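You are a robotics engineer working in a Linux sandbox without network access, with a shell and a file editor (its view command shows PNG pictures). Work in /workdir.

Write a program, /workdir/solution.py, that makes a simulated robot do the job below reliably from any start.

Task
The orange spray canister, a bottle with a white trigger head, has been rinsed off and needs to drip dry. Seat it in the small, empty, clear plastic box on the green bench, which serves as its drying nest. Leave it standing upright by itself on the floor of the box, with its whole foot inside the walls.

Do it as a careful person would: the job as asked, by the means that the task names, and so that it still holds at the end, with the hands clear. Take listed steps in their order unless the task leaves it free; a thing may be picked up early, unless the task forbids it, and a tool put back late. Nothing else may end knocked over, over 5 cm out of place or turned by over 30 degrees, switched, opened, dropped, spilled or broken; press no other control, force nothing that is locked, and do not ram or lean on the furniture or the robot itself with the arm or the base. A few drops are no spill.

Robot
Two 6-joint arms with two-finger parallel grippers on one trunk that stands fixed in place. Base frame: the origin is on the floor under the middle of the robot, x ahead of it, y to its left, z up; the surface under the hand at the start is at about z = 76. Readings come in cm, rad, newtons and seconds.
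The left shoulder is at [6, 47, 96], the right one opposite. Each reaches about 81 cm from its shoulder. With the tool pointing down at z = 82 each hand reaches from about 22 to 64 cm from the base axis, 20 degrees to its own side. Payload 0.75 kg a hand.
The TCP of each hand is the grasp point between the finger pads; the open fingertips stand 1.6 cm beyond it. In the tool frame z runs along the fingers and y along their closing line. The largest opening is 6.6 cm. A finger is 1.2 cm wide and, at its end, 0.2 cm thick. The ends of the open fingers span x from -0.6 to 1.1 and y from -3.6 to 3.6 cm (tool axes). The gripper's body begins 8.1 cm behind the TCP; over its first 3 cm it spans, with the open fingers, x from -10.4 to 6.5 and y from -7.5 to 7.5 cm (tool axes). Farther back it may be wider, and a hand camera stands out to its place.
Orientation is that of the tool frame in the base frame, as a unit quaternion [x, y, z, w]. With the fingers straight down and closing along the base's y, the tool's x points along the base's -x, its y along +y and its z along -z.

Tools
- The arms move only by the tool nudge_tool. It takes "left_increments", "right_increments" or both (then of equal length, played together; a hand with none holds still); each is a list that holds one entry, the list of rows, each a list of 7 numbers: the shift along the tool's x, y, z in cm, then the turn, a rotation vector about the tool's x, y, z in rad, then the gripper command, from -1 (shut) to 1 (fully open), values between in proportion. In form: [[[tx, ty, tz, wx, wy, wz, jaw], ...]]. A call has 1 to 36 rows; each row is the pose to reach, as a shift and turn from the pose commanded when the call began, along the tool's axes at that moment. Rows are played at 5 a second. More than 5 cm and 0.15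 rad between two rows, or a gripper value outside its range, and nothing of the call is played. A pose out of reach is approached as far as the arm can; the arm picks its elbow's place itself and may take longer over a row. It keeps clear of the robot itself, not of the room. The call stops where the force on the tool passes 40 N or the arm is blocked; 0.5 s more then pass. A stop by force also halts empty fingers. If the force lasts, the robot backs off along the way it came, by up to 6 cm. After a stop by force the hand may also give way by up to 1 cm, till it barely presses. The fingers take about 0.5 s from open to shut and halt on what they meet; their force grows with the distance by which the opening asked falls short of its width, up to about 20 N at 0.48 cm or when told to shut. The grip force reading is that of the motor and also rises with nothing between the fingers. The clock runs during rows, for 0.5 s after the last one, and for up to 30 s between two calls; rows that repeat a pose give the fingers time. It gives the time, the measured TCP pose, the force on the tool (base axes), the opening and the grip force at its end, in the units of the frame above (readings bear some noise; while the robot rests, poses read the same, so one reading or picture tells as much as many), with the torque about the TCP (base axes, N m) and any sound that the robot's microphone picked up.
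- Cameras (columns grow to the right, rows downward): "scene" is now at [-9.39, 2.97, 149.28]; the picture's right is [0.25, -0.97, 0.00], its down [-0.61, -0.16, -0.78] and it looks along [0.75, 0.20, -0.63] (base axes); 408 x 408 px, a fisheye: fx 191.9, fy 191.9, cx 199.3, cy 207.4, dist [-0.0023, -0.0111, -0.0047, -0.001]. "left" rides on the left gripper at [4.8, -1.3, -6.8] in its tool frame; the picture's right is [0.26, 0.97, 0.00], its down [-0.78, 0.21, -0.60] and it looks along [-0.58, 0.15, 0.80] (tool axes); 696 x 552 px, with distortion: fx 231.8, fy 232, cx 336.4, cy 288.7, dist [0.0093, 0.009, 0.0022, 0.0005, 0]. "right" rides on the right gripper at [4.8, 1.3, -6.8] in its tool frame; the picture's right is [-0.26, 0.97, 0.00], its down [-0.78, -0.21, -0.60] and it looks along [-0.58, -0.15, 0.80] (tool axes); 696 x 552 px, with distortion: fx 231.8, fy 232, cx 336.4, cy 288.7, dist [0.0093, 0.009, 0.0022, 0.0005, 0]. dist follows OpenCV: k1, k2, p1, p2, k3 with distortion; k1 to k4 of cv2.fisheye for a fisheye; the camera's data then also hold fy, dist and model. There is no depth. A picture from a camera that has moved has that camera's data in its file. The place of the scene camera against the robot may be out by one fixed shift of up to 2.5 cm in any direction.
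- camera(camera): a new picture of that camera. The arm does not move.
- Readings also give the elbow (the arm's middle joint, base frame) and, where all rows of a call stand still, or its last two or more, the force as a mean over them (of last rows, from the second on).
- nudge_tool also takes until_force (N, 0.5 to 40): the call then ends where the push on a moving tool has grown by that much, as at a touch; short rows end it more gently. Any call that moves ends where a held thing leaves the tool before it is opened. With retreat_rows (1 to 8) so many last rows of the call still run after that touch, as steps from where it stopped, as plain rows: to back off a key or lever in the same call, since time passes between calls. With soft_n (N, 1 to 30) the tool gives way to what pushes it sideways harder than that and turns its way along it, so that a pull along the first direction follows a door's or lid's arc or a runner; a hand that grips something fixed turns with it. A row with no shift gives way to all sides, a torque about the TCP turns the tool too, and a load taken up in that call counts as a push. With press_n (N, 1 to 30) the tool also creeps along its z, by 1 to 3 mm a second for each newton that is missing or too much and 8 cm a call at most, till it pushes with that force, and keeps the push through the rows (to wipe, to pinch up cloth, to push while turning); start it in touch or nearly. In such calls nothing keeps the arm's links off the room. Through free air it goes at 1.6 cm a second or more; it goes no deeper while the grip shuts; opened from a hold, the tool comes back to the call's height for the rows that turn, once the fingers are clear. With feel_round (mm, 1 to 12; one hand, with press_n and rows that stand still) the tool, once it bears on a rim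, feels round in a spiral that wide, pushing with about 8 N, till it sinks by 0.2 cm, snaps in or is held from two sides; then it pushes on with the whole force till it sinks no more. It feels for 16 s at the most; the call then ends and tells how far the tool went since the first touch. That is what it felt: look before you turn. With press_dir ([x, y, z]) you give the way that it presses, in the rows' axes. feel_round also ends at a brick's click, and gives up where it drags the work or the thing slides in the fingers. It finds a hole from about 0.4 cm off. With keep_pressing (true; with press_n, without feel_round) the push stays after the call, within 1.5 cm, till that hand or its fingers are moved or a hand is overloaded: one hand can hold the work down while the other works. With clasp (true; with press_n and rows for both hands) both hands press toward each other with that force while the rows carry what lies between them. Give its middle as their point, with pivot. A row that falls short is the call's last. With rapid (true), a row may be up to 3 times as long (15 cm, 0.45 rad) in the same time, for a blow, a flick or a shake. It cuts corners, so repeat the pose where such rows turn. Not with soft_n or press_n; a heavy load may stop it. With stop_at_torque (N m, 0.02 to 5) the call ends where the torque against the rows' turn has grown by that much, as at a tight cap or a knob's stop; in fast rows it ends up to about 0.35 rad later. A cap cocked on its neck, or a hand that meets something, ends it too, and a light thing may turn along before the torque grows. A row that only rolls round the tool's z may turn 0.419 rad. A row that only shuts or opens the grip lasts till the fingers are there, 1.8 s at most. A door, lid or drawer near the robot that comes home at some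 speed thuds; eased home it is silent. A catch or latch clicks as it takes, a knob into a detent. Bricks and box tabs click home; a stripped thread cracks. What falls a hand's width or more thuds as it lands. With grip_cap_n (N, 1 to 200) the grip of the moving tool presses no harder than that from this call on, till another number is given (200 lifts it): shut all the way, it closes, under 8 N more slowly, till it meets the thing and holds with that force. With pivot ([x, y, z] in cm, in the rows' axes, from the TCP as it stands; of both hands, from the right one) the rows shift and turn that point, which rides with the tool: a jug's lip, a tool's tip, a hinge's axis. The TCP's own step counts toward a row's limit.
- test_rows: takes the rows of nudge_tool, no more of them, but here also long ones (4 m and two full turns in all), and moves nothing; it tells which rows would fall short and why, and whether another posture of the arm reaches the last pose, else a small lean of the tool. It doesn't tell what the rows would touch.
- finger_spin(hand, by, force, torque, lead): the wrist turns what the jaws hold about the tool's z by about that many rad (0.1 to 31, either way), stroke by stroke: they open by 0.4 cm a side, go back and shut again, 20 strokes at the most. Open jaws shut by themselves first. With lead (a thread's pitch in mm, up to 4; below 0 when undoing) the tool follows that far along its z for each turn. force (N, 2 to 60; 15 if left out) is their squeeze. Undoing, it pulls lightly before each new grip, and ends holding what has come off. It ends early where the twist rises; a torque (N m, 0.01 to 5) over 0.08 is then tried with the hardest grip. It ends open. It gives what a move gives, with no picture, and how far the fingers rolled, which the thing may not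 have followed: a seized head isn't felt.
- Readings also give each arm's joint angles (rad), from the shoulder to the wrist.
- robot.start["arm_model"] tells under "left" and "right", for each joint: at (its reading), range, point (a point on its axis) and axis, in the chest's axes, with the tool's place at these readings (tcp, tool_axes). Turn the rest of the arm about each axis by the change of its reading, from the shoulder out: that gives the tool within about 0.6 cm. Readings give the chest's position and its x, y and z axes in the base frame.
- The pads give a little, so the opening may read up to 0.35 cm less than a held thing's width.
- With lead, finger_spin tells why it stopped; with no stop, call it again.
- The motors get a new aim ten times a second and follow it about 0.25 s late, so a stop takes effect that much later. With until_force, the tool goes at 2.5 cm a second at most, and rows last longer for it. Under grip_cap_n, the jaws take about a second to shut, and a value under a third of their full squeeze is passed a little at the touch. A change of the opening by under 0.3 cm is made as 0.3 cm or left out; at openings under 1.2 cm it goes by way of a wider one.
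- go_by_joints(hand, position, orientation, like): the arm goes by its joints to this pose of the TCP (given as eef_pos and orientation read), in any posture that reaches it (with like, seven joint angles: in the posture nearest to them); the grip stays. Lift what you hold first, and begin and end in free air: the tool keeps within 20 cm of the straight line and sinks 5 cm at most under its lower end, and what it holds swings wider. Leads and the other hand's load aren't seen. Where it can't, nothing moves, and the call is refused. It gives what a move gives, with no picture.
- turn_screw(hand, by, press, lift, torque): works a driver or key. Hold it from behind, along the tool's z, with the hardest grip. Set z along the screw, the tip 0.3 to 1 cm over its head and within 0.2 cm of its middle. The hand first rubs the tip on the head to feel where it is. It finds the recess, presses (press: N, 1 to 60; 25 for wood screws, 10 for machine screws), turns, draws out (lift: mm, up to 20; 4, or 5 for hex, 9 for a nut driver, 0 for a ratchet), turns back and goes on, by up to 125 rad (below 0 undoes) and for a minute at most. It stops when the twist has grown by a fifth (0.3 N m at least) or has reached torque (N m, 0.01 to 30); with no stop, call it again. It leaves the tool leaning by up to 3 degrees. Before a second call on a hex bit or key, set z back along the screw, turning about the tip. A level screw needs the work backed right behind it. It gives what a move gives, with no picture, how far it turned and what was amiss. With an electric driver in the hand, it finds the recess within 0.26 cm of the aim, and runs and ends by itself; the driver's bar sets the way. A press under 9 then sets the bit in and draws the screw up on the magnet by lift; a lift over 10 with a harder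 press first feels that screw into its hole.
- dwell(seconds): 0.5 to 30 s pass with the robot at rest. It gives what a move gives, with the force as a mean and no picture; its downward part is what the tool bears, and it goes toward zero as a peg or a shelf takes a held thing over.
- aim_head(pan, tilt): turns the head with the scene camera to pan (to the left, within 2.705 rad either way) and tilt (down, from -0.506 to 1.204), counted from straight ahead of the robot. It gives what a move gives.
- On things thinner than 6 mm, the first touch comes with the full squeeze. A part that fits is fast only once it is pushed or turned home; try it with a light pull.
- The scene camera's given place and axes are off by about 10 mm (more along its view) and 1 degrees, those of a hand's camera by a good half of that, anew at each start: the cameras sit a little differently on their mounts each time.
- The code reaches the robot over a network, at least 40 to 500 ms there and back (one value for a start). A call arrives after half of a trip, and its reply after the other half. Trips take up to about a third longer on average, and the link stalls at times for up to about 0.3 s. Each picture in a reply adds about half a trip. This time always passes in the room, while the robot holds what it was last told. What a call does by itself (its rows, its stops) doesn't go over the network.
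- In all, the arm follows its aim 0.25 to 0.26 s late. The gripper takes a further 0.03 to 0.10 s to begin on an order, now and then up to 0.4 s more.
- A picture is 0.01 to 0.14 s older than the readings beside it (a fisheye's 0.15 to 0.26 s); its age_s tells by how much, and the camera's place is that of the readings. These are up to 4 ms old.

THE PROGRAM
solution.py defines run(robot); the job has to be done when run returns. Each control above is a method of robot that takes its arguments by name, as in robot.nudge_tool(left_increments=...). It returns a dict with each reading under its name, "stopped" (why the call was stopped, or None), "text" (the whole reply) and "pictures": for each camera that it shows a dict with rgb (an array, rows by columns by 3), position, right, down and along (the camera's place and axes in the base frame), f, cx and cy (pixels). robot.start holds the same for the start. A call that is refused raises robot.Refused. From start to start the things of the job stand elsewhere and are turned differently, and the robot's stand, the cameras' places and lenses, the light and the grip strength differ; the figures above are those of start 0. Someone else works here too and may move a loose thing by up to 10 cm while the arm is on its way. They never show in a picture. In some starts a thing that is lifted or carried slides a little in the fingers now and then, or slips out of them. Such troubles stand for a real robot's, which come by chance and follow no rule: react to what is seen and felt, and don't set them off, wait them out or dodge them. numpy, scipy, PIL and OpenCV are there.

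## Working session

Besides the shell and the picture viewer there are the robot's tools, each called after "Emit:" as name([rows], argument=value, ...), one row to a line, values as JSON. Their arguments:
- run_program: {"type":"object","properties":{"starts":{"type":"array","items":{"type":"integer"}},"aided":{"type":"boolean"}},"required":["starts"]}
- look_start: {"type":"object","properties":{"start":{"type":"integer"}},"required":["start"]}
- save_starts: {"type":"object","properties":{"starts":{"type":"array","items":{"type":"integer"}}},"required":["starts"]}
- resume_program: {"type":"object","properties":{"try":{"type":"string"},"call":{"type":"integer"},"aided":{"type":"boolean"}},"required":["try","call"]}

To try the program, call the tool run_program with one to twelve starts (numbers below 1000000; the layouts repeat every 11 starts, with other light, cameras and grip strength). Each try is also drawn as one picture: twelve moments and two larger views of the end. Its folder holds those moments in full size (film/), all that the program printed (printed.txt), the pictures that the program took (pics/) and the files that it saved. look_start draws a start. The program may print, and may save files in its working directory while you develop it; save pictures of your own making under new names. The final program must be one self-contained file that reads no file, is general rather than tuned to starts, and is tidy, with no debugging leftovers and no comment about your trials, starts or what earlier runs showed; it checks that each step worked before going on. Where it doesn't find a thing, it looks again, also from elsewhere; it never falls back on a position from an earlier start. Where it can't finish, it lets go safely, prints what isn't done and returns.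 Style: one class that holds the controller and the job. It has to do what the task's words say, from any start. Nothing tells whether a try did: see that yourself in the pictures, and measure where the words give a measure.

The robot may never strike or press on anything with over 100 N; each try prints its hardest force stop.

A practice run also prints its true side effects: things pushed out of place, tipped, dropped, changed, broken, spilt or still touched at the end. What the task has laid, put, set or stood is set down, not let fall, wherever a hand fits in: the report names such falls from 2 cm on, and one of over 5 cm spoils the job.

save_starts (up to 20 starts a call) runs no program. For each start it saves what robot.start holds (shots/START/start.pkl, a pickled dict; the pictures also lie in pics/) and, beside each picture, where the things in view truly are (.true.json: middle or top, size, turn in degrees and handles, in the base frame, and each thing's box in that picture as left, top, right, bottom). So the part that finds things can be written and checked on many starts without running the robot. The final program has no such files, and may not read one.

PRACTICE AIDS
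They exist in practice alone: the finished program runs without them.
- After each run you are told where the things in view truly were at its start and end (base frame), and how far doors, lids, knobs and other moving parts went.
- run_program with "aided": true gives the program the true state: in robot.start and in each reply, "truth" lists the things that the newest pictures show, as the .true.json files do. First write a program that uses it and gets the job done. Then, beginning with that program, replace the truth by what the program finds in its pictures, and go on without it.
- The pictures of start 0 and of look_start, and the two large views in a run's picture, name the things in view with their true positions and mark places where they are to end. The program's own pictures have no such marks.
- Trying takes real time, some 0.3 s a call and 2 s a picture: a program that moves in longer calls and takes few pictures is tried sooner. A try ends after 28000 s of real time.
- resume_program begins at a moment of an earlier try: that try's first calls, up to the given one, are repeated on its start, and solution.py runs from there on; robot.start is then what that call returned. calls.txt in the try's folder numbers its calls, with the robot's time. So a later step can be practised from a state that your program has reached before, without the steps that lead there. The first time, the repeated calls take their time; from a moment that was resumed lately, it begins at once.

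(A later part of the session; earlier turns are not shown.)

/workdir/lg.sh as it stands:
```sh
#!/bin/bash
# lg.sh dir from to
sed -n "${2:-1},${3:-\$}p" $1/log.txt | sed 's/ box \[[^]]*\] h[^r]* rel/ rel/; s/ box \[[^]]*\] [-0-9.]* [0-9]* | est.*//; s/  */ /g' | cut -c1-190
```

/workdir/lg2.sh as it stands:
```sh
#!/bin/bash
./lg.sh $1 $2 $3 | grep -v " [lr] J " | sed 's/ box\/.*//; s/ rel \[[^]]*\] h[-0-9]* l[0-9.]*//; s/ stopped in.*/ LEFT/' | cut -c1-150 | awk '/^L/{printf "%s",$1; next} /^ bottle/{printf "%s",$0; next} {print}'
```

```bash
cd /workdir; n=$(grep -n "^L5 " runs/023_start4/log.txt | cut -d: -f1); ./lg2.sh runs/023_start4 $n
```

```text
L5 bottle [40.52 27.24 78.64] h-39 l87.4 tcp [ 0.04 -0.11 14.66] z [ 0.59 0.73 -0.33] TRUE [48.0, 35.5, 79.0] yaw 139.0 tilt 88 foot 75.7
 #44 l 7 t=80.2 [49.92 37.54 79.51] F[-3. -0. 2.] w=2.83 g=20.7 
 #45 l 3 t=81.6 [49. 36.88 80.04] F[ 16. 2. -12.] w=2.79 g=19.8 
L6 bottle [39.32 26.77 78.59] h-39 l84.9 tcp [-0.14 -0.15 14.73] z [ 0.59 0.75 -0.3 ] TRUE [47.1, 34.7, 79.5] yaw 138.0 tilt 85 foot 75.6
 #49 l 4 t=85.5 [48.4 35.71 82.69] F[ 14. 2. -13.] w=2.78 g=19.8 
L7 bottle [39.49 25.91 78.28] h-40 l71.7 tcp [-0.09 -0.07 14.76] z [ 0.59 0.74 -0.32] TRUE [46.6, 33.7, 81.6] yaw 139.0 tilt 73 foot 75.6
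 #53 l 2 t=89.2 [47.51 34.77 83.71] F[-12. -1. -3.] w=2.77 g=20.1 
L8 bottle [36.75 26.74 79.59] h-50 l73.0 tcp [-0.11 0.01 14.75] z [ 0.58 0.75 -0.31] TRUE [45.3, 32.9, 82.7] yaw 130.0 tilt 74 foot 76.9
 #57 l 2 t=93.2 [46.73 34.23 83.11] F[-15. -1. -2.] w=2.77 g=19.6 
L9 bottle [35.13 27.89 79. ] h-61 l72.9 tcp [-0.06 0.03 14.84] z [ 0.57 0.76 -0.31] TRUE [44.2, 32.6, 82.0] yaw 120.0 tilt 75 foot 76.4
 #61 l 3 t=97.5 [45.88 33.37 82.67] F[-16. 0. -2.] w=2.77 g=19.6 
L10 bottle [32.87 30.16 78.67] h-72 l74.5 tcp [ 0.02 0.04 14.82] z [ 0.57 0.76 -0.31] TRUE [42.9, 32.1, 81.6] yaw 107.0 tilt 76 foot 76.1
 #65 l 2 t=102.5 [45.22 32.28 83.44] F[1. 1. 0.] w=0.0 g=16.2 LEFT
Setback: the left hand was stopped: LEFT
 #66 l 1 t=103.5 [45.21 32.28 83.44] F[ 1. -0. -1.] w=0.0 g=16.0 
 #67 l 7 t=106.4 [45.22 32.27 83.45] F[-4. 1. -1.] w=4.89 g=0.1 
 #68 l 12 t=109.5 [45.4 37.19 96.85] F[ -1. -0. -10.] w=4.89 g=0.0 
L11 bottle [32.12 31.05 78.61] h-92 l87.5  TRUE [42.9, 29.6, 79.0] yaw 88.0 tilt 88 foot 75.9
Not done: the bottle isn't seated in the box.
```

```bash
cd /workdir; cat build.sh; wc -l src/*.py; cat src/z_dev.py | head -60
```

```text
#!/bin/bash
# usage: build.sh [dev]
cd /workdir/src
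cat a_head.py b_shapes.py c_init.py d_vision.py e_look.py f_arms.py g_job.py > /workdir/dev/prog.py
if [ "$1" = dev ]; then cat /workdir/dev/prog.py z_dev.py > /workdir/solution.py
elif [ "$1" = final ]; then cp /workdir/dev/prog.py /workdir/solution.py; fi
  137 src/a_head.py
  101 src/b_shapes.py
   21 src/c_init.py
  267 src/d_vision.py
  149 src/e_look.py
  162 src/f_arms.py
  356 src/g_job.py
  190 src/z_dev.py
 1383 total


import sys, time, pickle, traceback
np.set_printoptions(precision=2, suppress=True, linewidth=200)
def fmt(p):
    return f"{p[0]} h{np.degrees(heading(p)):.0f} l{np.degrees(lean(p)):.1f}"
class Spy:
    def __init__(s, robot):
        s.r = robot; s.start = robot.start; s.Refused = robot.Refused; s.T = {}; s.n = 0; s.pics = {}; s.k = 0; s.fresh = True
    def __getattr__(s, name):
        def call(**kw):
            r = getattr(s.r, name)(**kw); s.n += 1
            for t in r.get('truth') or []:
                if t['name'] in ('glue remover spray', 'clear lidded box'): s.T[t['name'][:1]] = t
            if name == 'camera': s.pics.update(r['pictures'])
            if name in ('nudge_tool', 'go_by_joints'):
                h = kw.get('hand') or ('left' if 'left_increments' in kw else 'right')
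                n = len(kw[h + '_increments'][0]) if name == 'nudge_tool' else 'J'
                print(f"   #{s.n} {h[0]} {n} t={r['t']} {np.array(r[h+'_eef_pos'])} F{np.array(r[h+'_contact_force']).round()} w={r[h+'_gripper_width']} g={r[h+'_finger_force']}", r['stopped'] or '', [l for l in r['text'].split('\n') if 'sound' in l or 'heard' in l] or '')
            return r
        return call
MODE = "topple"; CYCLES = 1; STEP = True
class Dev(Job):
    k = 0
    def fuse(self, views, things, matches):
        out = Job.fuse(self, views, things, matches); self.last = out[1]; return out
    def look(self):
        t = time.process_time()
        state = pickle.dumps({k: v for k, v in self.__dict__.items() if k not in ('robot', 'last')} | {'now': {k: v for k, v in self.now.items() if k != 'pictures'}})
        seen = Job.look(self)
        self.k = self.robot.k; self.robot.k += 1
        if STEP or MODE not in ('cycle', 'hold', 'topple') or not all(seen.values()) or time.process_time() - t > 6 or self.robot.fresh or len(self.last) < 4:
            pickle.dump(dict(state=state, pictures=self.robot.pics, truth=self.robot.T), open(f'look_{self.k:02d}.pkl', 'wb'))
        self.robot.fresh = False
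        print(f"L{self.k} #{self.robot.n} {time.process_time()-t:.1f}s", ' '.join(f"{th[:3]}/{v['name'][0]}:{e['share']:.2f}({e['count']})" for v, th, e in self.last))
        W = self.where
        if 'bottle' in W and 'box' in W:
            rel = compose(invert(W['box']), W['bottle'])
            print('     bottle', fmt(W['bottle']), 'box', fmt(W['box']), 'rel', fmt(rel), end=' ')
            if self.hand:
                m = compose(invert(W['bottle']), self.tool(self.hand)); print('tcp', m[0], 'z', m[1][:, 2], end='')
            print()
        T = self.robot.T
        if len(T) == 2:
            b, x = T['g'], T['c']
            print('     TRUE', b['centre'], 'yaw', b['yaw'], 'tilt', b['tilt'], 'foot', b['foot_top_z'][0], 'box', x['centre'], x['yaw'], x['tilt'], '| est', compose(W['bottle'], (np.array([.65, 0, 11.25]), np.eye(3)))[0] if 'bottle' in W else '', f'{self.foot_height()+BENCH:.1f}' if 'bottle' in W else '')
        return seen
    did = False
    def fake(self, thing):
        self.did = True
        rng = np.random.default_rng(int(abs(self.robot.start['right_eef_pos'][0] * 1e4 + self.robot.start['right_contact_force'][2] * 977))); old = self.where[thing]
        for _ in range(500):
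            a = rng.uniform(0, 6.3); self.where[thing] = (old[0] + rng.uniform(7, 10) * np.array([np.cos(a), np.sin(a), 0]), rot_z(rng.uniform(-.35, .35)) @ old[1])
            if 26 < self.where[thing][0][0] < 43 and self.gap_to_box(self.where['bottle']) > 1: break
        print('Setback FAKE', thing, fmt(old), '->', fmt(self.where[thing]))
    def steer(self, *poses, **kw):
        if STEP and lean(self.where['bottle']) > 1.0:
            for p in poses: Job.steer(self, p, step=1.0, within=9)
            raise SystemError
        else: Job.steer(self, *poses, **kw)
```

```bash
cd /workdir; cat src/a_head.py src/b_shapes.py src/c_init.py
```

```text
"""Stand the orange spray bottle in the clear box.

The bottle, the box and the fingertips are known by their shapes.  Their outlines are
fitted to the pictures together with the error of each camera's place, so that the
bottle is measured against the fingers for the grasp and against the box for the
setting down.  One hand carries the bottle by its neck while the other one watches.
Where no single grasp reaches into the box, the bottle is first stood at a better spot.
After a setback it is stood down safely, looked for anew and taken again.

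Lengths are in cm and angles in rad.  A pose is a pair (position, axes as columns).
"""
import itertools

import cv2
import numpy as np
from scipy.spatial.transform import Rotation

HANDS = ("left", "right")
UP = np.array([0.0, 0.0, 1.0])
CAMERAS = HANDS + ("scene",)
BENCH = 76.0                        # height of the bench
PLATE = (20.5, 84.0)                # front edge and top of the plate that the arms stand on
BOX_HEIGHT, BOX_FLOOR = 6.1, 0.4
BOTTLE_HEIGHT, NECK = 22.5, 14.7
LOW, HIGH = 3.0, BOX_HEIGHT + 2.0   # how high the foot is carried over the bench and over the box
STANDOFF, RISE = 10.0, 7.0          # how far from the grasp a hand comes in, and from how far above that
EASY_REACH = 59.0                   # farther from its shoulder a loaded arm grows too stiff to steer
STANDING, FALLEN = 0.09, 0.35       # the lean up to which the bottle may be let go, and from which it has fallen
ENOUGH = 0.35                       # weight of evidence at which a thing counts as seen
TIE = (0.5, 0.4, 1.5)               # how far a point of the held bottle may shift along its axes between two looks
ATTEMPTS = 10
STILL = (np.zeros(3), np.eye(3))
HALF_TURN = (np.zeros(3), np.diag([-1.0, -1.0, 1.0]))


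def unit(v):
    return v / (np.linalg.norm(v, axis=-1, keepdims=True) + 1e-12)


def turned(vector):
    return cv2.Rodrigues(np.asarray(vector, float))[0]


def turn_of(axes):
    return Rotation.from_matrix(axes).as_rotvec()


def rot_y(angle):
    return turned([0, angle, 0])


def rot_z(angle):
    return turned([0, 0, angle])


def wrap(angle, period=2 * np.pi):
    return (angle + period / 2) % period - period / 2


def compose(a, b):
    return a[0] + a[1] @ b[0], a[1] @ b[1]


def invert(pose):
    return -pose[1].T @ pose[0], pose[1].T


def shifted(pose, by):
    return pose[0] + by, pose[1]


def lean(pose):
    return np.arccos(np.clip(pose[1][2, 2], -1, 1))


def heading(pose):
    """The turn about the vertical that is left when a pose is stood up the shortest way."""
    return np.arctan2(pose[1][1, 0] - pose[1][0, 1], pose[1][0, 0] + pose[1][1, 1])


def upright(pose, height=0.0):
    return np.array([*pose[0][:2], BENCH + height]), rot_z(heading(pose))


def apart(a, b):
    """The distance and the angle between two poses."""
    return np.linalg.norm(a[0] - b[0]), np.linalg.norm(turn_of(a[1].T @ b[1]))


def placed(balls, pose):
    return np.c_[balls[:, :3] @ pose[1].T + pose[0], balls[:, 3]]


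def gaps(balls, to):
    """How far each of the balls (x, y, z, radius) is from the nearest of the others."""
    between = np.linalg.norm(balls[:, None, :3] - to[:, :3], axis=2) - to[:, 3]
    return between.min(1, initial=np.inf) - balls[:, 3]


def path_through(poses, step, turn_step=0.1):
    """Poses along the straight lines from the first pose through all the others."""
    path = []
    for a, b in zip(poses, poses[1:]):
        turn = turn_of(b[1] @ a[1].T)
        count = int(max(np.linalg.norm(b[0] - a[0]) / step, np.linalg.norm(turn) / turn_step)) + 1
        path += [(a[0] + (b[0] - a[0]) * t, turned(turn * t) @ a[1]) for t in np.arange(1, count + 1) / count]
    return path


def ramp(x, low, high):
    return np.clip((x - low) / (high - low), 0, 1)


def tool_axes(azimuth, tilt, roll=0.0):
    """Fingers tilted from straight down toward the azimuth; with no roll the camera is underneath."""
    return rot_z(azimuth) @ rot_y(np.pi - tilt) @ rot_z(roll)


def oval(z, a, b, power=2.0):
    t = np.linspace(0, 2 * np.pi, 28, endpoint=False)
    radius = (np.abs(np.cos(t)) ** power + np.abs(np.sin(t)) ** power) ** (-1 / power)
    return np.c_[a * radius * np.cos(t), b * radius * np.sin(t), np.full(len(t), z)]


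def rounded(z, a, b, radius):
    t = (np.arange(4)[:, None] + np.linspace(0, 1, 5)) * np.pi / 2
    corner = np.sign([np.cos(t.mean(1)), np.sin(t.mean(1))])[:, :, None]
    x, y = corner[0] * (a - radius) + radius * np.cos(t), corner[1] * (b - radius) + radius * np.sin(t)
    return np.c_[x.ravel(), y.ravel(), np.full(t.size, z)]


def slab(profile, half, bevel):
    """A convex (x, z) profile drawn out to both sides, with bevelled edges."""
    profile = np.array(profile, float)
    inner = profile - bevel * unit(unit(profile - np.roll(profile, 1, 0)) + unit(profile - np.roll(profile, -1, 0)))
    return np.array([[x, side * y, z] for side in (-1, 1)
                     for points, y in ((profile, half - bevel), (inner, half)) for x, z in points])


# Kinds of surface.  A shape is a list of convex parts, each with its kind and its corners.
ORANGE, WHITE, MILK, DARK, RIM = range(5)


def bottle_shape():
    """The origin is under the middle of the foot and x points along the nozzle."""
    rings = [oval(*ring) for ring in (
        (0, 3.32, 1.88, 2.4), (0.52, 4.04, 2.6, 2.6), (8.21, 4.05, 2.53, 2.6), (9.26, 3.69, 2.38, 2.5),
        (10.4, 3.14, 1.93, 2.4), (12, 2.29, 1.82, 2.3), (13.2, 1.65, 1.62), (14.2, 1.31, 1.31), (16.4, 1.31, 1.31))]
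    parts = [(ORANGE, np.vstack(pair)) for pair in zip(rings, rings[1:])]
    parts += [(ORANGE, np.vstack([oval(low, radius, radius), oval(high, radius, radius)]))
              for low, high, radius in ((16.43, 18.21, 1.62), (18.43, 19.38, 1.05))]
    parts += [(ORANGE, slab([(3.27, 19.85), (4.0, 20.22), (4.64, 17.66), (4.01, 17.71)], 0.7, 0.1)),
              (ORANGE, slab([(4.01, 17.71), (4.64, 17.66), (4.37, 15.75), (3.87, 15.69)], 0.7, 0.1)),
              (WHITE, slab([(-2.32, 22.18), (4.27, 22.45), (4.41, 20.52), (0.97, 19.52), (-1.94, 19.3),
                            (-3.55, 20.63), (-3.03, 21.75)], 1.2, 0.19)),
              (WHITE, slab([(-1.94, 19.3), (-3.4, 18.42), (-4.0, 18.66), (-3.55, 20.63), (-3.03, 21.75)], 1.2, 0.19)),
              (ORANGE, slab([(4.46, 20.77), (5.73, 20.77), (5.73, 22.26), (4.46, 22.26)], 0.78, 0.1))]

    low, high, end, half, power = 1.5, 7.43, 3.63, np.array([4.04, 2.6, 1]), 2.6
    label = [(x, z, (0, 0, way)) for x in np.linspace(-end, end, 11)[1:-1] for z, way in ((low, 1), (high, -1))]
    label += [(x, z, (-np.sign(x), 0, 0)) for x in (-end, end) for z in np.linspace(low, high, 10)[1:-1]]
    points = np.array([(x, side * half[1] * (1 - abs(x / half[0]) ** power) ** (1 / power), z)
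                       for side in (-1, 1) for x, z, _ in label])
    facing = unit(np.sign(points) * np.abs(points / half) ** (power - 1) / half * [1, 1, 0])
    across = np.array([inward for _, _, inward in label] * 2, float)
    across = unit(across - facing * (across * facing).sum(1, keepdims=True))

    def order(part, eye):
        if part[0] == WHITE:
            return 1 if eye[2] > 19.4 else -1
        return 2 if part[1][:, 0].min() > 4 and eye[0] > 4.4 else 0

    return dict(parts=parts, order=order, middle=10 * UP, marks=(ORANGE, points, facing, across),
                blank=lambda p: (p[:, 2] > low - 0.1) & (p[:, 2] < high + 0.2) & (np.abs(p[:, 0]) < end + 0.25),
                balls=np.array([(0, 0, 3, 4.3), (0, 0, 8, 4.2), (0, 0, 13, 2.3), (0, 0, 17, 2), (-2.5, 0, 20.4, 2),
                                (0, 0, 21, 1.8), (2.5, 0, 21, 1.8), (4.6, 0, 21.4, 1.4), (4.2, 0, 17.4, 1.5)]))


def box_shape():
    """The origin is under the middle of the floor and x points along the long side."""
    parts = [(MILK, np.vstack([rounded(0.1, 7.03, 3.65, 2.2), rounded(5.7, 7.65, 4.03, 1.83)])),
             (MILK, np.vstack([rounded(BOX_HEIGHT, 8.1, 4.5, 2.54), rounded(5.63, 8.1, 4.5, 2.54)]))]
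    crest = rounded(5.77, 7.64, 4.2, 2.15)
    sides = np.roll(crest, -1, 0) - crest
    counts = [1, 1, 1, 1, 12, 1, 1, 1, 1, 5] * 2
    points = np.array([corner + side * (k + 0.5) / count
                       for corner, side, count in zip(crest, sides, counts) for k in range(count)])
    marks = RIM, points, np.tile(UP, (len(points), 1)), np.repeat(unit(np.cross(sides, UP)), counts, 0)
    return dict(parts=parts, order=lambda part, eye: 0, middle=3 * UP, marks=marks,
                blank=lambda p: np.zeros(len(p), bool),
                balls=np.array([(x, y, 3.6, 3.4) for x in (-5.5, -1.8, 1.8, 5.5) for y in (-2, 2)]))


def finger_shape():
    """The ends of the open fingers, in the tool frame."""
    sections = (1.6, (-0.1, 0.88), (3.26, 3.45)), (-2.0, (-1.45, 1.49), (3.57, 4.92))
    parts = [(DARK, np.array([(x, side * y, z) for z, xs, ys in sections for x in xs for y in ys])) for side in (-1, 1)]
    return dict(parts=parts, order=lambda part, eye: 0, middle=np.zeros(3), blank=lambda p: p[:, 2] < -1.7)


SHAPES = dict(bottle=bottle_shape(), box=box_shape(), fingers=finger_shape())
FOOT = oval(0, 3.9, 2.45, 2.6)
NOZZLE = (np.array([5.2, 0, 21.6]), np.eye(3))
STEP_FILTER = np.array([1, 1.5, 1.5, 1, 0, -1, -1.5, -1.5, -1]) / 5
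RIDGE_FILTER = np.array([-0.35, -0.1, 0.1, 0.25, 0.3, 0.25, 0.1, -0.1, -0.35])

# Balls (x, y, z, radius) that fill the hand, in the tool frame: fingers first, then body, camera and wrist.
FINGER_BALLS = [(0.3, side * y, z, radius) for side in (-1, 1)
                for y, z, radius in ((3.5, 1, 0.7), (3.9, -1.5, 1.2), (4.5, -4, 1.8), (5, -6.5, 2.3))]
HAND_BALLS = np.array(FINGER_BALLS + [(x, y, -10.1, 2) for x in (-4, 0, 4.5) for y in (-5.5, 0, 5.5)] + [
    (-8.4, 0, -10.1, 2), (4.8, 0, -7.8, 2.2), (-9, 0, -12, 3), (0, 0, -14, 4), (0, 0, -20, 4.5)])


def grasp_list():
    """Ways to hold the bottle, with the tool's pose and its way out in the bottle's frame.

    Fingers round the neck have the collar to bear on; on the head they hold by friction alone, which is
    a risk where the bottle is lifted high.  From the side they must fit in between neck and trigger.
    """
    grasps = []
    sides = {0: 0, 180: 0, 25: 0.2, -25: 0.2, 50: 0.7, -50: 0.7}
    for tilt, (azimuth, cost) in itertools.product((70, 80, 90), sides.items()):
        axes = tool_axes(*np.radians([azimuth, tilt, 0]))
        grasps.append(dict(pose=(NECK * UP - 0.2 * axes[:, 2], axes), out=-axes[:, 2], widths=(2.2, 3.4), risk=0,
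                           jaw=0.45 if 30 < abs(azimuth) < 180 else 1.0,
                           cost=cost + max(80 - tilt, 2 * (tilt - 80)) / 100))
    for tilt, azimuth, roll in itertools.product((65, 78, 90, 100), (77, -77), (0, 180)):
        axes = tool_axes(*np.radians([azimuth, tilt, roll]))
        grasps.append(dict(pose=((NECK + (120 - tilt) / 100) * UP - 0.2 * axes[:, 2], axes), out=-axes[:, 2],
                           widths=(2.2, 3.1), jaw=0.3, cost=6 + abs(tilt - 85) / 30 + roll / 360, risk=0))
    for tilt, azimuth, roll in itertools.product((3, 15, 30, 45, 60, 75, 85), (0, 180), (0, 180)):
        axes = tool_axes(*np.radians([azimuth, tilt, roll]))
        grasps.append(dict(pose=(20.4 * UP, axes), out=unit(UP - axes[:, 2]), widths=(1.9, 2.8),
                           jaw=1.0, cost=1.5 + abs(tilt - 20) / 60 + 0.2 * (roll == 0), risk=4))
    return grasps


GRASPS = grasp_list()


class Job:
    def __init__(self, robot):
        self.robot, self.now = robot, robot.start
        self.dice = np.random.default_rng(0)
        self.arm = {hand: self.measure_arm(hand) for hand in HANDS}
        self.aim = {hand: self.reading(hand) for hand in HANDS}     # the poses last commanded
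        self.jaw = dict.fromkeys(HANDS, 1.0)
        self.mount = dict.fromkeys(CAMERAS, STILL)    # each camera on its mount, against its given place
        self.error = dict.fromkeys(CAMERAS, STILL)    # each camera as last fitted, against its mounted place
        self.tips = {}                                # each tool frame as its own camera sees it
        self.calibrated = set()                       # the hands whose camera has found the fingers
        self.where = {}                               # the poses of bottle and box
        self.strip = np.inf, -np.inf                  # the range of x in which things were seen to stand on the bench
        self.hand = None                              # the hand that is at the bottle
        self.grasp = None                             # the way in which that hand takes it
        self.grip = None                              # the bottle in that hand's tool frame, while it is held
        self.stood = False                            # whether the bottle was last set down, rather than lost
        self.failed = []                              # the grasps that didn't come off
```

```bash
cd /workdir; cat src/d_vision.py src/e_look.py
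```

```text
    # ------------------------------------------------------------------ pictures

    @staticmethod
    def view_of(picture, name):
        """A picture as maps of how much each pixel looks like each kind of surface."""
        rgb = cv2.GaussianBlur(picture["rgb"].astype(np.float32), (0, 0), 0.6)
        r, g, b = cv2.split(rgb + 2)
        least, most = np.minimum(np.minimum(r, g), b), np.maximum(np.maximum(r, g), b)
        green = (r < 0.6 * g) & (b < 1.05 * g) & (b > 0.6 * g) & (g > 50)
        level, pale = (np.median(g[green]), np.median((r / g)[green])) if green.sum() > 500 else (130.0, 0.25)
        hue = (g - b) / np.maximum(r - b, 1)
        orange = ramp((r - b) / r, 0.28, 0.55) * ramp(r - g, 5, 25) * ramp(hue, 0.1, 0.25) * ramp(r, 35, 60)
        white = ramp(least / most, 0.6, 0.8) * ramp(least / level, 0.6, 1.0)
        milk = ramp(r / g, pale + 0.06, pale + 0.3) * ramp(r / g, 1.15, 1.0) * ramp(g / level, 0.45, 0.65)
        dark = ramp(most / level, 0.85, 0.5)
        width = 5 if name == "scene" else 13
        rim = ramp(cv2.morphologyEx(least, cv2.MORPH_TOPHAT, np.ones((width, width), np.uint8)) / level, 0.03, 0.2)
        u, _, v = np.linalg.svd(np.column_stack([picture["right"], picture["down"], picture["along"]]))
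        return dict(name=name, picture=picture, pose=(np.array(picture["position"], float), u @ v),
                    grain=1.0 if name == "scene" else 2.0, wobble=0.02 if name == "scene" else 0.07, cover=(),
                    maps=np.array([orange, white, milk, dark, rim], np.float32),
                    tones=np.array([r - (g + b) / 2, least, r - g, -most, least], np.float32))

    @staticmethod
    def project(view, points):
        """Pixels of points that are given in the camera's frame."""
        lens = view["picture"]
        k = lens["dist"]
        x, y, z = np.moveaxis(points, -1, 0)
        if lens["model"] == "fisheye":
            r = np.hypot(x, y) + 1e-9
            t = np.arctan2(r, z)
            t2 = t * t
            scale = t * (1 + t2 * (k[0] + t2 * (k[1] + t2 * (k[2] + t2 * k[3])))) / r
            u, v = x * scale, y * scale
        else:
            z = np.maximum(z, 0.3)
            x, y = x / z, y / z
            r2 = x * x + y * y
            scale = 1 + r2 * (k[0] + r2 * (k[1] + r2 * k[4]))
            u = x * scale + 2 * k[2] * x * y + k[3] * (r2 + 2 * x * x)
            v = y * scale + 2 * k[3] * x * y + k[2] * (r2 + 2 * y * y)
        return np.stack([lens["f"] * u + lens["cx"], lens["fy"] * v + lens["cy"]], -1)

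    @staticmethod
    def in_frame(view, pixels, margin=0):
        height, width = view["maps"].shape[1:]
        return np.all((pixels >= margin) & (pixels <= np.array([width, height]) - 1 - margin), -1)

    def read(self, view, layers, kinds, pixels):
        """The value of each kind's layer at the pixels (rows, columns, 2), and zero outside the picture."""
        stack = view[layers]
        inside = self.in_frame(view, pixels)
        u = np.where(inside, pixels[..., 0], -9).astype(np.float32)
        v = np.where(inside, pixels[..., 1] + kinds * stack.shape[1], -9).astype(np.float32)
        return cv2.remap(stack.reshape(-1, stack.shape[2]), u, v, cv2.INTER_LINEAR)

    # ------------------------------------------------------------------ outlines

    def hulls(self, view, shape, seen):
        """The convex parts of a shape as the camera sees them, hindmost first."""
        eye = invert(seen)[0]
        found = []
        for kind, corners in sorted(shape["parts"], key=lambda part: shape["order"](part, eye)):
            points = corners @ seen[1].T + seen[0]
            if points[:, 2].min() > 1.0:
                pixels = self.project(view, points)
                ring = cv2.convexHull(pixels.astype(np.float32), returnPoints=False)[:, 0]
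                sides = np.roll(pixels[ring], -1, 0) - pixels[ring]
                found.append((kind, corners[ring], pixels[ring], sides, unit(sides[:, ::-1] * [1, -1])))
        return found

    @staticmethod
    def beyond(hull, pixels):
        """How far the pixels lie outside a hull."""
        return (pixels @ hull[4].T - (hull[2] * hull[4]).sum(1)).max(1)

    def outline(self, view, shape, seen, cover=()):
        """Points (in the shape's frame) along its visible edges, their outward normals in the picture, their kinds."""
        hulls = self.hulls(view, shape, seen)
        eye = invert(seen)[0]
        points, normals, kinds = [np.zeros((0, 3))], [np.zeros((0, 2))], [np.zeros(0, int)]
        for i, (kind, corners, pixels, sides, outward) in enumerate(hulls):
            run = np.r_[0, np.cumsum(np.linalg.norm(sides, axis=1))]
            at = np.linspace(0, run[-1], int(np.clip(run[-1] / (2.5 * view["grain"]), 6, 90)), endpoint=False)
            side = np.searchsorted(run, at, "right") - 1
            share = ((at - run[side]) / (run[side + 1] - run[side] + 1e-9))[:, None]
            point = corners[side] * (1 - share) + np.roll(corners, -1, 0)[side] * share
            probe = pixels[side] + sides[side] * share + outward[side] * view["grain"]
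            keep = ~shape["blank"](point)
            for j, hull in enumerate(hulls):
                if j > i or (j < i and hull[0] == kind):
                    keep &= self.beyond(hull, probe) > 0
            points.append(point[keep]), normals.append(outward[side][keep]), kinds.append(np.full(keep.sum(), kind))
        if "marks" in shape:
            kind, point, facing, across = shape["marks"]
            here, along, over = (self.project(view, p @ seen[1].T + seen[0]) for p in
                                 (point, point + 0.1 * np.cross(facing, across), point + 0.1 * across))
            normal = unit((along - here)[:, ::-1] * [1, -1])
            normal *= np.sign((normal * (over - here)).sum(1))[:, None]
            keep = (unit(eye - point) * facing).sum(1) > 0.3
            for hull in hulls:
                if hull[1][:, 2].min() > point[:, 2].max() + 1 and eye[2] > 0:
                    keep &= self.beyond(hull, here) > 0
            points.append(point[keep]), normals.append(normal[keep]), kinds.append(np.full(keep.sum(), kind))
        points, normals, kinds = np.vstack(points), np.vstack(normals), np.concatenate(kinds)
        pixels = self.project(view, points @ seen[1].T + seen[0])
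        keep = np.ones(len(points), bool)
        for hull in cover:
            keep &= self.beyond(hull, pixels) > 2 * view["grain"]
        return points[keep], normals[keep], kinds[keep]

    def edges(self, view, shape, seen, reach, cover=()):
        """Where the picture has each point of the outline, looking so many pixels to both sides."""
        points, normals, kinds = self.outline(view, shape, seen, cover)
        pixels = self.project(view, points @ seen[1].T + seen[0])
        keep = self.in_frame(view, pixels, 6)
        points, normals, kinds, pixels = points[keep], normals[keep], kinds[keep], pixels[keep]
        if not len(points):
            return dict(points=points, normals=normals, pixels=pixels, share=0.0, count=0)
        step = view["grain"] / 2

        def across(layers, which, middles, count):
            offsets = np.arange(-count, count + 1)[:, None] * step
            return self.read(view, layers, which[:, None], middles[:, None] + offsets * normals[:, None])

        span = int(reach)
        runs = np.lib.stride_tricks.sliding_window_view(across("maps", kinds, pixels, span + 4), 9, 1)
        ridge = kinds == RIM
        answer = np.where(ridge[:, None], runs @ RIDGE_FILTER, runs @ STEP_FILTER)
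        offsets = np.arange(-span, span + 1)
        best = np.argmax(answer * np.exp(-0.5 * (offsets / span) ** 2), 1)
        strength = answer[np.arange(len(best)), best]
        tone = across("tones", kinds, pixels + (offsets[best] * step)[:, None] * normals, 4)
        inner, outer = tone[:, :2].mean(1, keepdims=True), tone[:, -2:].mean(1, keepdims=True)
        crossing = np.clip((tone - outer) / np.maximum(inner - outer, 1), 0, 1).sum(1) - 4.5
        crest = np.maximum(tone - np.maximum(inner, outer), 0) + 1e-6
        offset = offsets[best] + np.clip(np.where(ridge, crest @ np.arange(-4, 5) / crest.sum(1), crossing), -2, 2)
        good = (strength > 0.3) & (ridge | (inner - outer > 10)[:, 0])
        close = good & (np.abs(offset) < 2.2)
        hidden = ~close & (kinds != DARK) & (across("maps", np.full(len(kinds), DARK), pixels, 3).min(1) > 0.5)
        return dict(points=points[good], normals=normals[good], count=close.sum(),
                    pixels=(pixels + (offset * step)[:, None] * normals)[good],
                    share=close.sum() / (len(close) - 0.8 * hidden.sum() + 10))

    def likeness(self, view, shape, seen, positions, axes, cover=()):
        """How well the outline as seen at one pose fits the picture at many others (in the camera's frame)."""
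        points, normals, kinds = self.outline(view, shape, seen, cover)
        if len(points) < 8:
            return np.zeros(len(positions))
        pick = np.linspace(0, len(points) - 1, min(len(points), 70)).astype(int)
        points, normals, kinds = points[pick], normals[pick], kinds[pick]
        pixels = self.project(view, points @ np.swapaxes(axes, -1, -2) + positions[:, None])
        gap = normals * max(1.5, 0.45 * view["picture"]["f"] / np.linalg.norm(seen[0] + seen[1] @ points.mean(0)))
        inner, outer = pixels - gap * (kinds != RIM)[:, None], pixels + gap * np.where(kinds == RIM, 1.6, 1)[:, None]
        inner, outer = self.read(view, "maps", kinds, inner), self.read(view, "maps", kinds, outer)
        return (inner * (1 - 0.8 * outer)).mean(1)

    # ------------------------------------------------------------------ fitting

    def misses(self, poses, match):
        """A camera, a thing, points on it, by how much each misses its edge, the slopes of that and the weights."""
        view, thing, edges = match
        (eye, frame), (middle, axes) = poses[view["name"]], poses[thing]
        world = edges["points"] @ axes.T + middle
        pixels = self.project(view, (world - eye + np.vstack([np.zeros(3), 0.01 * np.eye(3)])[:, None]) @ frame)
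        miss = ((pixels - edges["pixels"]) * edges["normals"]).sum(-1)
        miss, slope = miss[0], (miss[1:] - miss[0]).T / 0.01
        scale = max(0.5 * view["grain"], 1.5 * np.median(np.abs(miss)))
        weight = min(1, 40 / len(miss)) / (scale ** 2 + miss ** 2) / (1 + (miss / (3 * scale)) ** 2)
        return view["name"], thing, world, miss, slope, weight * min(1, edges["share"] / 0.55) ** 2

    def slides(self, poses):
        """The like for the held bottle, which tends to stay where it was between the fingers."""
        balls = SHAPES["bottle"]["balls"]
        world = np.repeat(placed(balls, poses["bottle"])[:, :3], 3, 0)
        before = placed(balls, compose(poses[self.hand], compose(self.tips[self.hand], self.grip)))[:, :3]
        slope = np.tile(poses["bottle"][1].T, (len(balls), 1))
        miss = ((world - np.repeat(before, 3, 0)) * slope).sum(1)
        return self.hand, "bottle", world, miss, slope, 1 / (np.tile(TIE, len(balls)) ** 2 + miss ** 2)

    def adjust(self, poses, priors, matches):
        """Least squares over the poses of things and cameras.  A match is (view, thing, edges)."""
        names = list(poses)
        slot = {name: slice(6 * i, 6 * i + 6) for i, name in enumerate(names)}
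        stiffness = np.concatenate([1 / np.array(priors[name][1], float) for name in names]) ** 2
        poses = dict(poses)
        for _ in range(3):
            off = np.concatenate([np.r_[poses[n][0] - priors[n][0][0], turn_of(poses[n][1] @ priors[n][0][1].T)]
                                  for n in names])
            for name in names:
                if priors[name][1][5] > 5:
                    up = poses[name][1] @ priors[name][0][1][2]
                    off[slot[name]][3:] = np.cross(UP, up)
            normal, pull = np.diag(stiffness), stiffness * off
            terms = [self.misses(poses, match) for match in matches if len(match[2]["points"]) > 5]
            if self.grip is not None and self.hand in poses and "bottle" in poses:
                terms.append(self.slides(poses))
            for camera, thing, world, miss, slope, weight in terms:
                rows = np.zeros((len(miss), len(off)))
                rows[:, slot[thing]] = np.c_[slope, np.cross(world - poses[thing][0], slope)]
                rows[:, slot[camera]] = -np.c_[slope, np.cross(world - poses[camera][0], slope)]
                normal, pull = normal + (rows.T * weight) @ rows, pull + (rows.T * weight) @ miss
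            change = -np.linalg.solve(normal, pull)
            for name in names:
                step = change[slot[name]]
                poses[name] = poses[name][0] + step[:3], turned(step[3:]) @ poses[name][1]
        return poses

    def snap(self, view, thing, pose, spread, wobble, cover=()):
        """Draws a pose onto the edges of one picture.  Gives it as seen from the camera, and the edges."""
        name = view["name"]
        poses = {thing: pose, name: view["pose"]}
        priors = {thing: (pose, spread), name: (view["pose"], [1e-3] * 3 + [wobble] * 3)}
        for reach in (10, 7, 5, 4):
            edges = self.edges(view, SHAPES[thing], compose(invert(poses[name]), poses[thing]), reach, cover)
            poses = self.adjust(poses, priors, [(view, thing, edges)])
        seen = compose(invert(poses[name]), poses[thing])
        return seen, self.edges(view, SHAPES[thing], seen, 4, cover)

    def lock_on(self, view, thing, pose, spread, wobble, cover=()):
        """Finds a thing near a pose in one picture, by a random search that narrows round its best guesses."""
        scale = np.r_[np.minimum(spread, [9, 9, 9, 0.4, 0.4, 0.4]), [wobble] * 3]
        eye, frame = view["pose"]
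        middle = SHAPES[thing]["middle"]

        def place(guesses):
            own, swing = (Rotation.from_rotvec(guesses[:, i:i + 3]).as_matrix() for i in (3, 6))
            foot = pose[0] + pose[1] @ middle + guesses[:, :3] - own @ pose[1] @ middle
            return (swing @ (foot - eye)[..., None])[..., 0] @ frame, frame.T @ swing @ own @ pose[1]

        best = self.snap(view, thing, pose, spread, wobble, cover)
        for width in (1.0, 1.5, 0.6, 1.0):
            if best[1]["share"] > 0.7:
                break
            guesses = np.vstack([np.zeros(9), self.dice.normal(size=(2500, 9)) * width])
            for shrink in (0.35, 0.2, 0.1, 0.0):
                positions, axes = place(guesses * scale)
                score = self.likeness(view, SHAPES[thing], (positions[0], axes[0]), positions, axes, cover)
                elite = guesses[np.argsort(0.002 * (guesses ** 2).sum(1) - score)[:25]]
                guesses = np.vstack([elite, np.repeat(elite, 40, 0) + self.dice.normal(size=(1000, 9)) * shrink])
            positions, axes = place(guesses[:1] * scale)
            tried = self.snap(view, thing, compose(view["pose"], (positions[0], axes[0])), spread, wobble, cover)
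            if tried[1]["count"] * tried[1]["share"] > 1.1 * best[1]["count"] * best[1]["share"]:
                best = tried
        return best

    def search(self, view, thing, postures, cover=()):
        """Looks over the whole bench for a thing in any of the postures (height and axes)."""
        shape, back = SHAPES[thing], invert(view["pose"])
        pitch = 1.2
        grid = np.array([(x * pitch, y * pitch, 0) for x in range(-5, 6) for y in range(-5, 6)])
        guesses = []
        for x, y in itertools.product(np.arange(24, 66, 11 * pitch), np.arange(-53, 60, 11 * pitch)):
            found = []
            for height, axes in postures:
                middles = (grid + [x, y, BENCH + height + axes[2] @ shape["middle"]]) @ back[1].T + back[0]
                likely = self.read(view, "maps", shape["parts"][0][0], self.project(view, middles)[None])[0] > 0.3
                if likely.any():
                    turn = back[1] @ axes
                    positions = middles[likely] - turn @ shape["middle"]
                    score = self.likeness(view, shape, (positions[len(positions) // 2], turn), positions, turn, cover)
                    found.append((score.max(), compose(view["pose"], (positions[score.argmax()], turn))))
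            guesses += sorted(found, key=lambda guess: -guess[0])[:4]
        guesses = sorted(guesses, key=lambda guess: -guess[0])[:8]
        fits = [self.snap(view, thing, pose, [2, 2, 0.2, 0.02, 0.02, 9], view["wobble"], cover) for _, pose in guesses]
        return sorted(fits, key=lambda fit: -fit[1]["share"])

    # ------------------------------------------------------------------ looking

    def view(self, name):
        view = self.view_of(self.robot.camera(camera=name)["pictures"][name], name)
        view["pose"] = compose(view["pose"], self.mount[name])
        return view

    def calibrate(self, hand):
        """Finds how a hand's camera sits on its mount, from the open fingers in its picture."""
        self.mount[hand] = STILL
        view = self.view(hand)
        given = compose(invert(view["pose"]), self.reading(hand))
        seen, edges = self.lock_on(view, "fingers", self.reading(hand), [0.6] * 3 + [0.01] * 3, 0.01)
        self.tips[hand] = seen if edges["share"] > 0.55 else given
        self.mount[hand] = compose(given, invert(self.tips[hand]))
        if edges["share"] > 0.55:
            self.calibrated.add(hand)

    def expect(self, thing, pose):
        """What to expect of a thing that was last taken to be at this pose: a pose and its spread."""
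        if thing == "bottle" and self.grip is not None:
            return pose, [1.5, 1.5, 1.5, 0.12, 0.12, 0.15]
        if thing == "box":
            return upright(pose), [1.5, 1.5, 0.15, 0.01, 0.01, 0.15]
        if lean(pose) < 0.08 and abs(pose[0][2] - BENCH) < 1.2:
            inside = "box" in self.where and self.over_box(pose)
            return upright(pose, BOX_FLOOR * inside), [1.5, 1.5, 0.25, 0.05, 0.05, 0.15]
        return pose, [1.5, 1.5, 1.0, 0.12, 0.12, 0.15]

    def fuse(self, views, things, matches):
        """Fits things and cameras to all pictures at once and drops the matches that disagree with the rest."""
        priors = {view["name"]: (view["pose"], [1.5] * 3 + [0.017] * 3 if view["name"] == "scene" else
                                 [0.7] * 3 + [0.07] * 3) for view in views}
        for thing, pose in things.items():
            pose, spread = self.expect(thing, pose)
            priors[thing] = pose, [8, 8, *spread[2:5], 9]
        while True:
            poses = {name: prior[0] for name, prior in priors.items()}
            for _ in range(3):
                poses = self.adjust(poses, priors, matches)
            again = [(view, thing, self.edges(view, SHAPES[thing], compose(invert(poses[view["name"]]), poses[thing]),
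                                              4, view["cover"] if thing == "box" else ()))
                     for view, thing, _ in matches]
            kept = [new[2]["share"] / old[2]["share"] for old, new in zip(matches, again)]
            strained = max(np.linalg.norm(turn_of(poses[view["name"]][1] @ view["pose"][1].T))
                           / priors[view["name"]][1][5] for view in views) > 4
            if not matches or (min(kept) > 0.6 and not strained):
                return self.adjust(poses, priors, again), again
            weakest = np.argmin([match[2]["share"] * match[2]["count"] ** 0.3 for match in again])
            matches = matches[:weakest] + matches[weakest + 1:]

    def confirm(self, views, thing, pose, doubt=1.0):
        """Tests a guess against all pictures.  Gives the weight of the evidence, a better pose and the matches."""
        pose, spread = self.expect(thing, pose)
        matches = []
        for view in views:
            seen = compose(invert(compose(view["pose"], self.error[view["name"]])), pose)
            cover = view["cover"] if thing == "box" else ()
            points = self.outline(view, SHAPES[thing], seen, cover)[0]
            if self.in_frame(view, self.project(view, points @ seen[1].T + seen[0])).sum() > 25:
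                _, edges = self.lock_on(view, thing, compose(view["pose"], seen), np.multiply(spread, doubt),
                                        view["wobble"], cover)
                if edges["share"] > 0.3 and edges["count"] > 20:
                    matches.append((view, thing, edges))
        poses, matches = self.fuse(views, {thing: pose}, matches)
        weight = sum(max(0, edges["share"] - 0.3) for _, _, edges in matches)
        for view, _, _ in matches if thing == "bottle" else ():
            nozzle = self.project(view, compose(compose(invert(poses[view["name"]]), poses[thing]), NOZZLE)[0])
            orange, white = (self.read(view, "maps", kind, nozzle[None, None]).item() for kind in (ORANGE, WHITE))
            weight *= 1 + 0.08 * (orange - white)
        return weight, poses[thing], matches

    def hunt(self, views, thing, best):
        """Searches all pictures for a thing and gives the guess that they bear out best.

        Pale trays can pass for the box in a single picture, so it takes more evidence here than elsewhere.
        """
        yaws = [rot_z(yaw) for yaw in np.arange(0, 2 * np.pi, np.pi / 8)]
        rounds = [[(0, rot_z(yaw)) for yaw in np.arange(0, np.pi, np.pi / 12)]] if thing == "box" else [
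            [(0, yaw) for yaw in yaws],
            [(2.6, yaw @ turned([side * np.pi / 2, 0, 0])) for yaw in yaws for side in (-1, 1)],
            [(height, yaw @ turned(side * np.array(tip))) for yaw in yaws for side in (-1, 1)
             for height, tip in ((4.2, (0, 1.3, 0)), (2.6, (1.15, 0, 0)))]]
        for postures in rounds:
            leads = [(edges["share"], compose(view["pose"], seen)) for view in views for seen, edges in self.search(
                view, thing, postures, view["cover"] if thing == "box" else ())[:2] if edges["share"] > 0.25]
            tried = []
            for _, pose in sorted(leads, key=lambda lead: -lead[0]):
                if len(tried) < 3 and all(np.linalg.norm(pose[0] - other) > 4 for other in tried):
                    tried.append(pose[0])
                    found = self.confirm(views, thing, pose)
                    if found[0] > max(best[0], 1.5 * ENOUGH if thing == "box" else 0):
                        best = found
            if best[0] > 2 * ENOUGH:
                break
        return best

    def confirm_held(self, views):
        """Finds the held bottle where it was between the fingers, or else slid down or swung round between them."""
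        tool, grip = self.tool(self.hand), self.grip
        best, best_grip = (0, None, []), grip
        for slid, swung, doubt in ((0, 0, 1), (0, 0, 2.5), (3.5, 0, 1), (7, 0, 1),
                                   (0, 0.4, 1), (0, -0.4, 1), (0, 0.8, 1), (0, -0.8, 1)):
            self.grip = compose((np.zeros(3), rot_y(swung)), compose(grip, shifted(STILL, -slid * UP)))
            found = self.confirm(views, "bottle", compose(tool, self.grip), doubt)
            if swung and found[2]:
                self.grip = compose(invert(tool), found[1])
                found = max(found, self.confirm(views, "bottle", found[1]), key=lambda guess: guess[0])
            if found[0] > (1.15 if slid or swung else 1) * best[0] and found[0] >= ENOUGH:
                best, best_grip = found, self.grip
            if best[0] > 2 * ENOUGH and any(view["name"] == self.hand for view, _, _ in best[2]):
                break
        self.grip, self.where["bottle"] = best_grip, compose(tool, best_grip)
        return best

    def confirm_free(self, views, thing):
        """Finds a thing where it was, or else anywhere on the bench."""
        at_large = thing == "bottle" and self.hand is None
        best = self.confirm(views, thing, self.where[thing]) if thing in self.where else (0, None, [])
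        if best[0] < (2 * ENOUGH if at_large else ENOUGH):
            best = self.hunt(views, thing, best)
        if best[2] and at_large:
            best = max(best, self.confirm(views, thing, compose(best[1], HALF_TURN)), key=lambda guess: guess[0])
        return best

    def look(self):
        """Measures bottle, box and hands in new pictures.  Gives for each thing the cameras that saw it."""
        views = [self.view(name) for name in CAMERAS]
        things, matches = {}, []
        for thing in ("bottle", "box"):
            held = thing == "bottle" and self.grip is not None
            best = self.confirm_held(views) if held else self.confirm_free(views, thing)
            if best[0] >= ENOUGH:
                things[thing] = best[1]
                matches += best[2]
            if thing == "bottle" and things:
                for view in views:
                    eye = self.fuse(views, things, matches)[0][view["name"]]
                    view["cover"] = self.hulls(view, SHAPES[thing], compose(invert(eye), things[thing]))
        poses, matches = self.fuse(views, things, matches)
        seen = dict(bottle=set(), box=set())
        for view, thing, _ in matches:
            seen[thing].add(view["name"])
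            self.where[thing] = poses[thing]
            self.error[view["name"]] = compose(invert(view["pose"]), poses[view["name"]])
        if self.grip is not None and seen["bottle"]:
            self.grip = compose(invert(self.tool(self.hand)), self.where["bottle"])
        return seen
```

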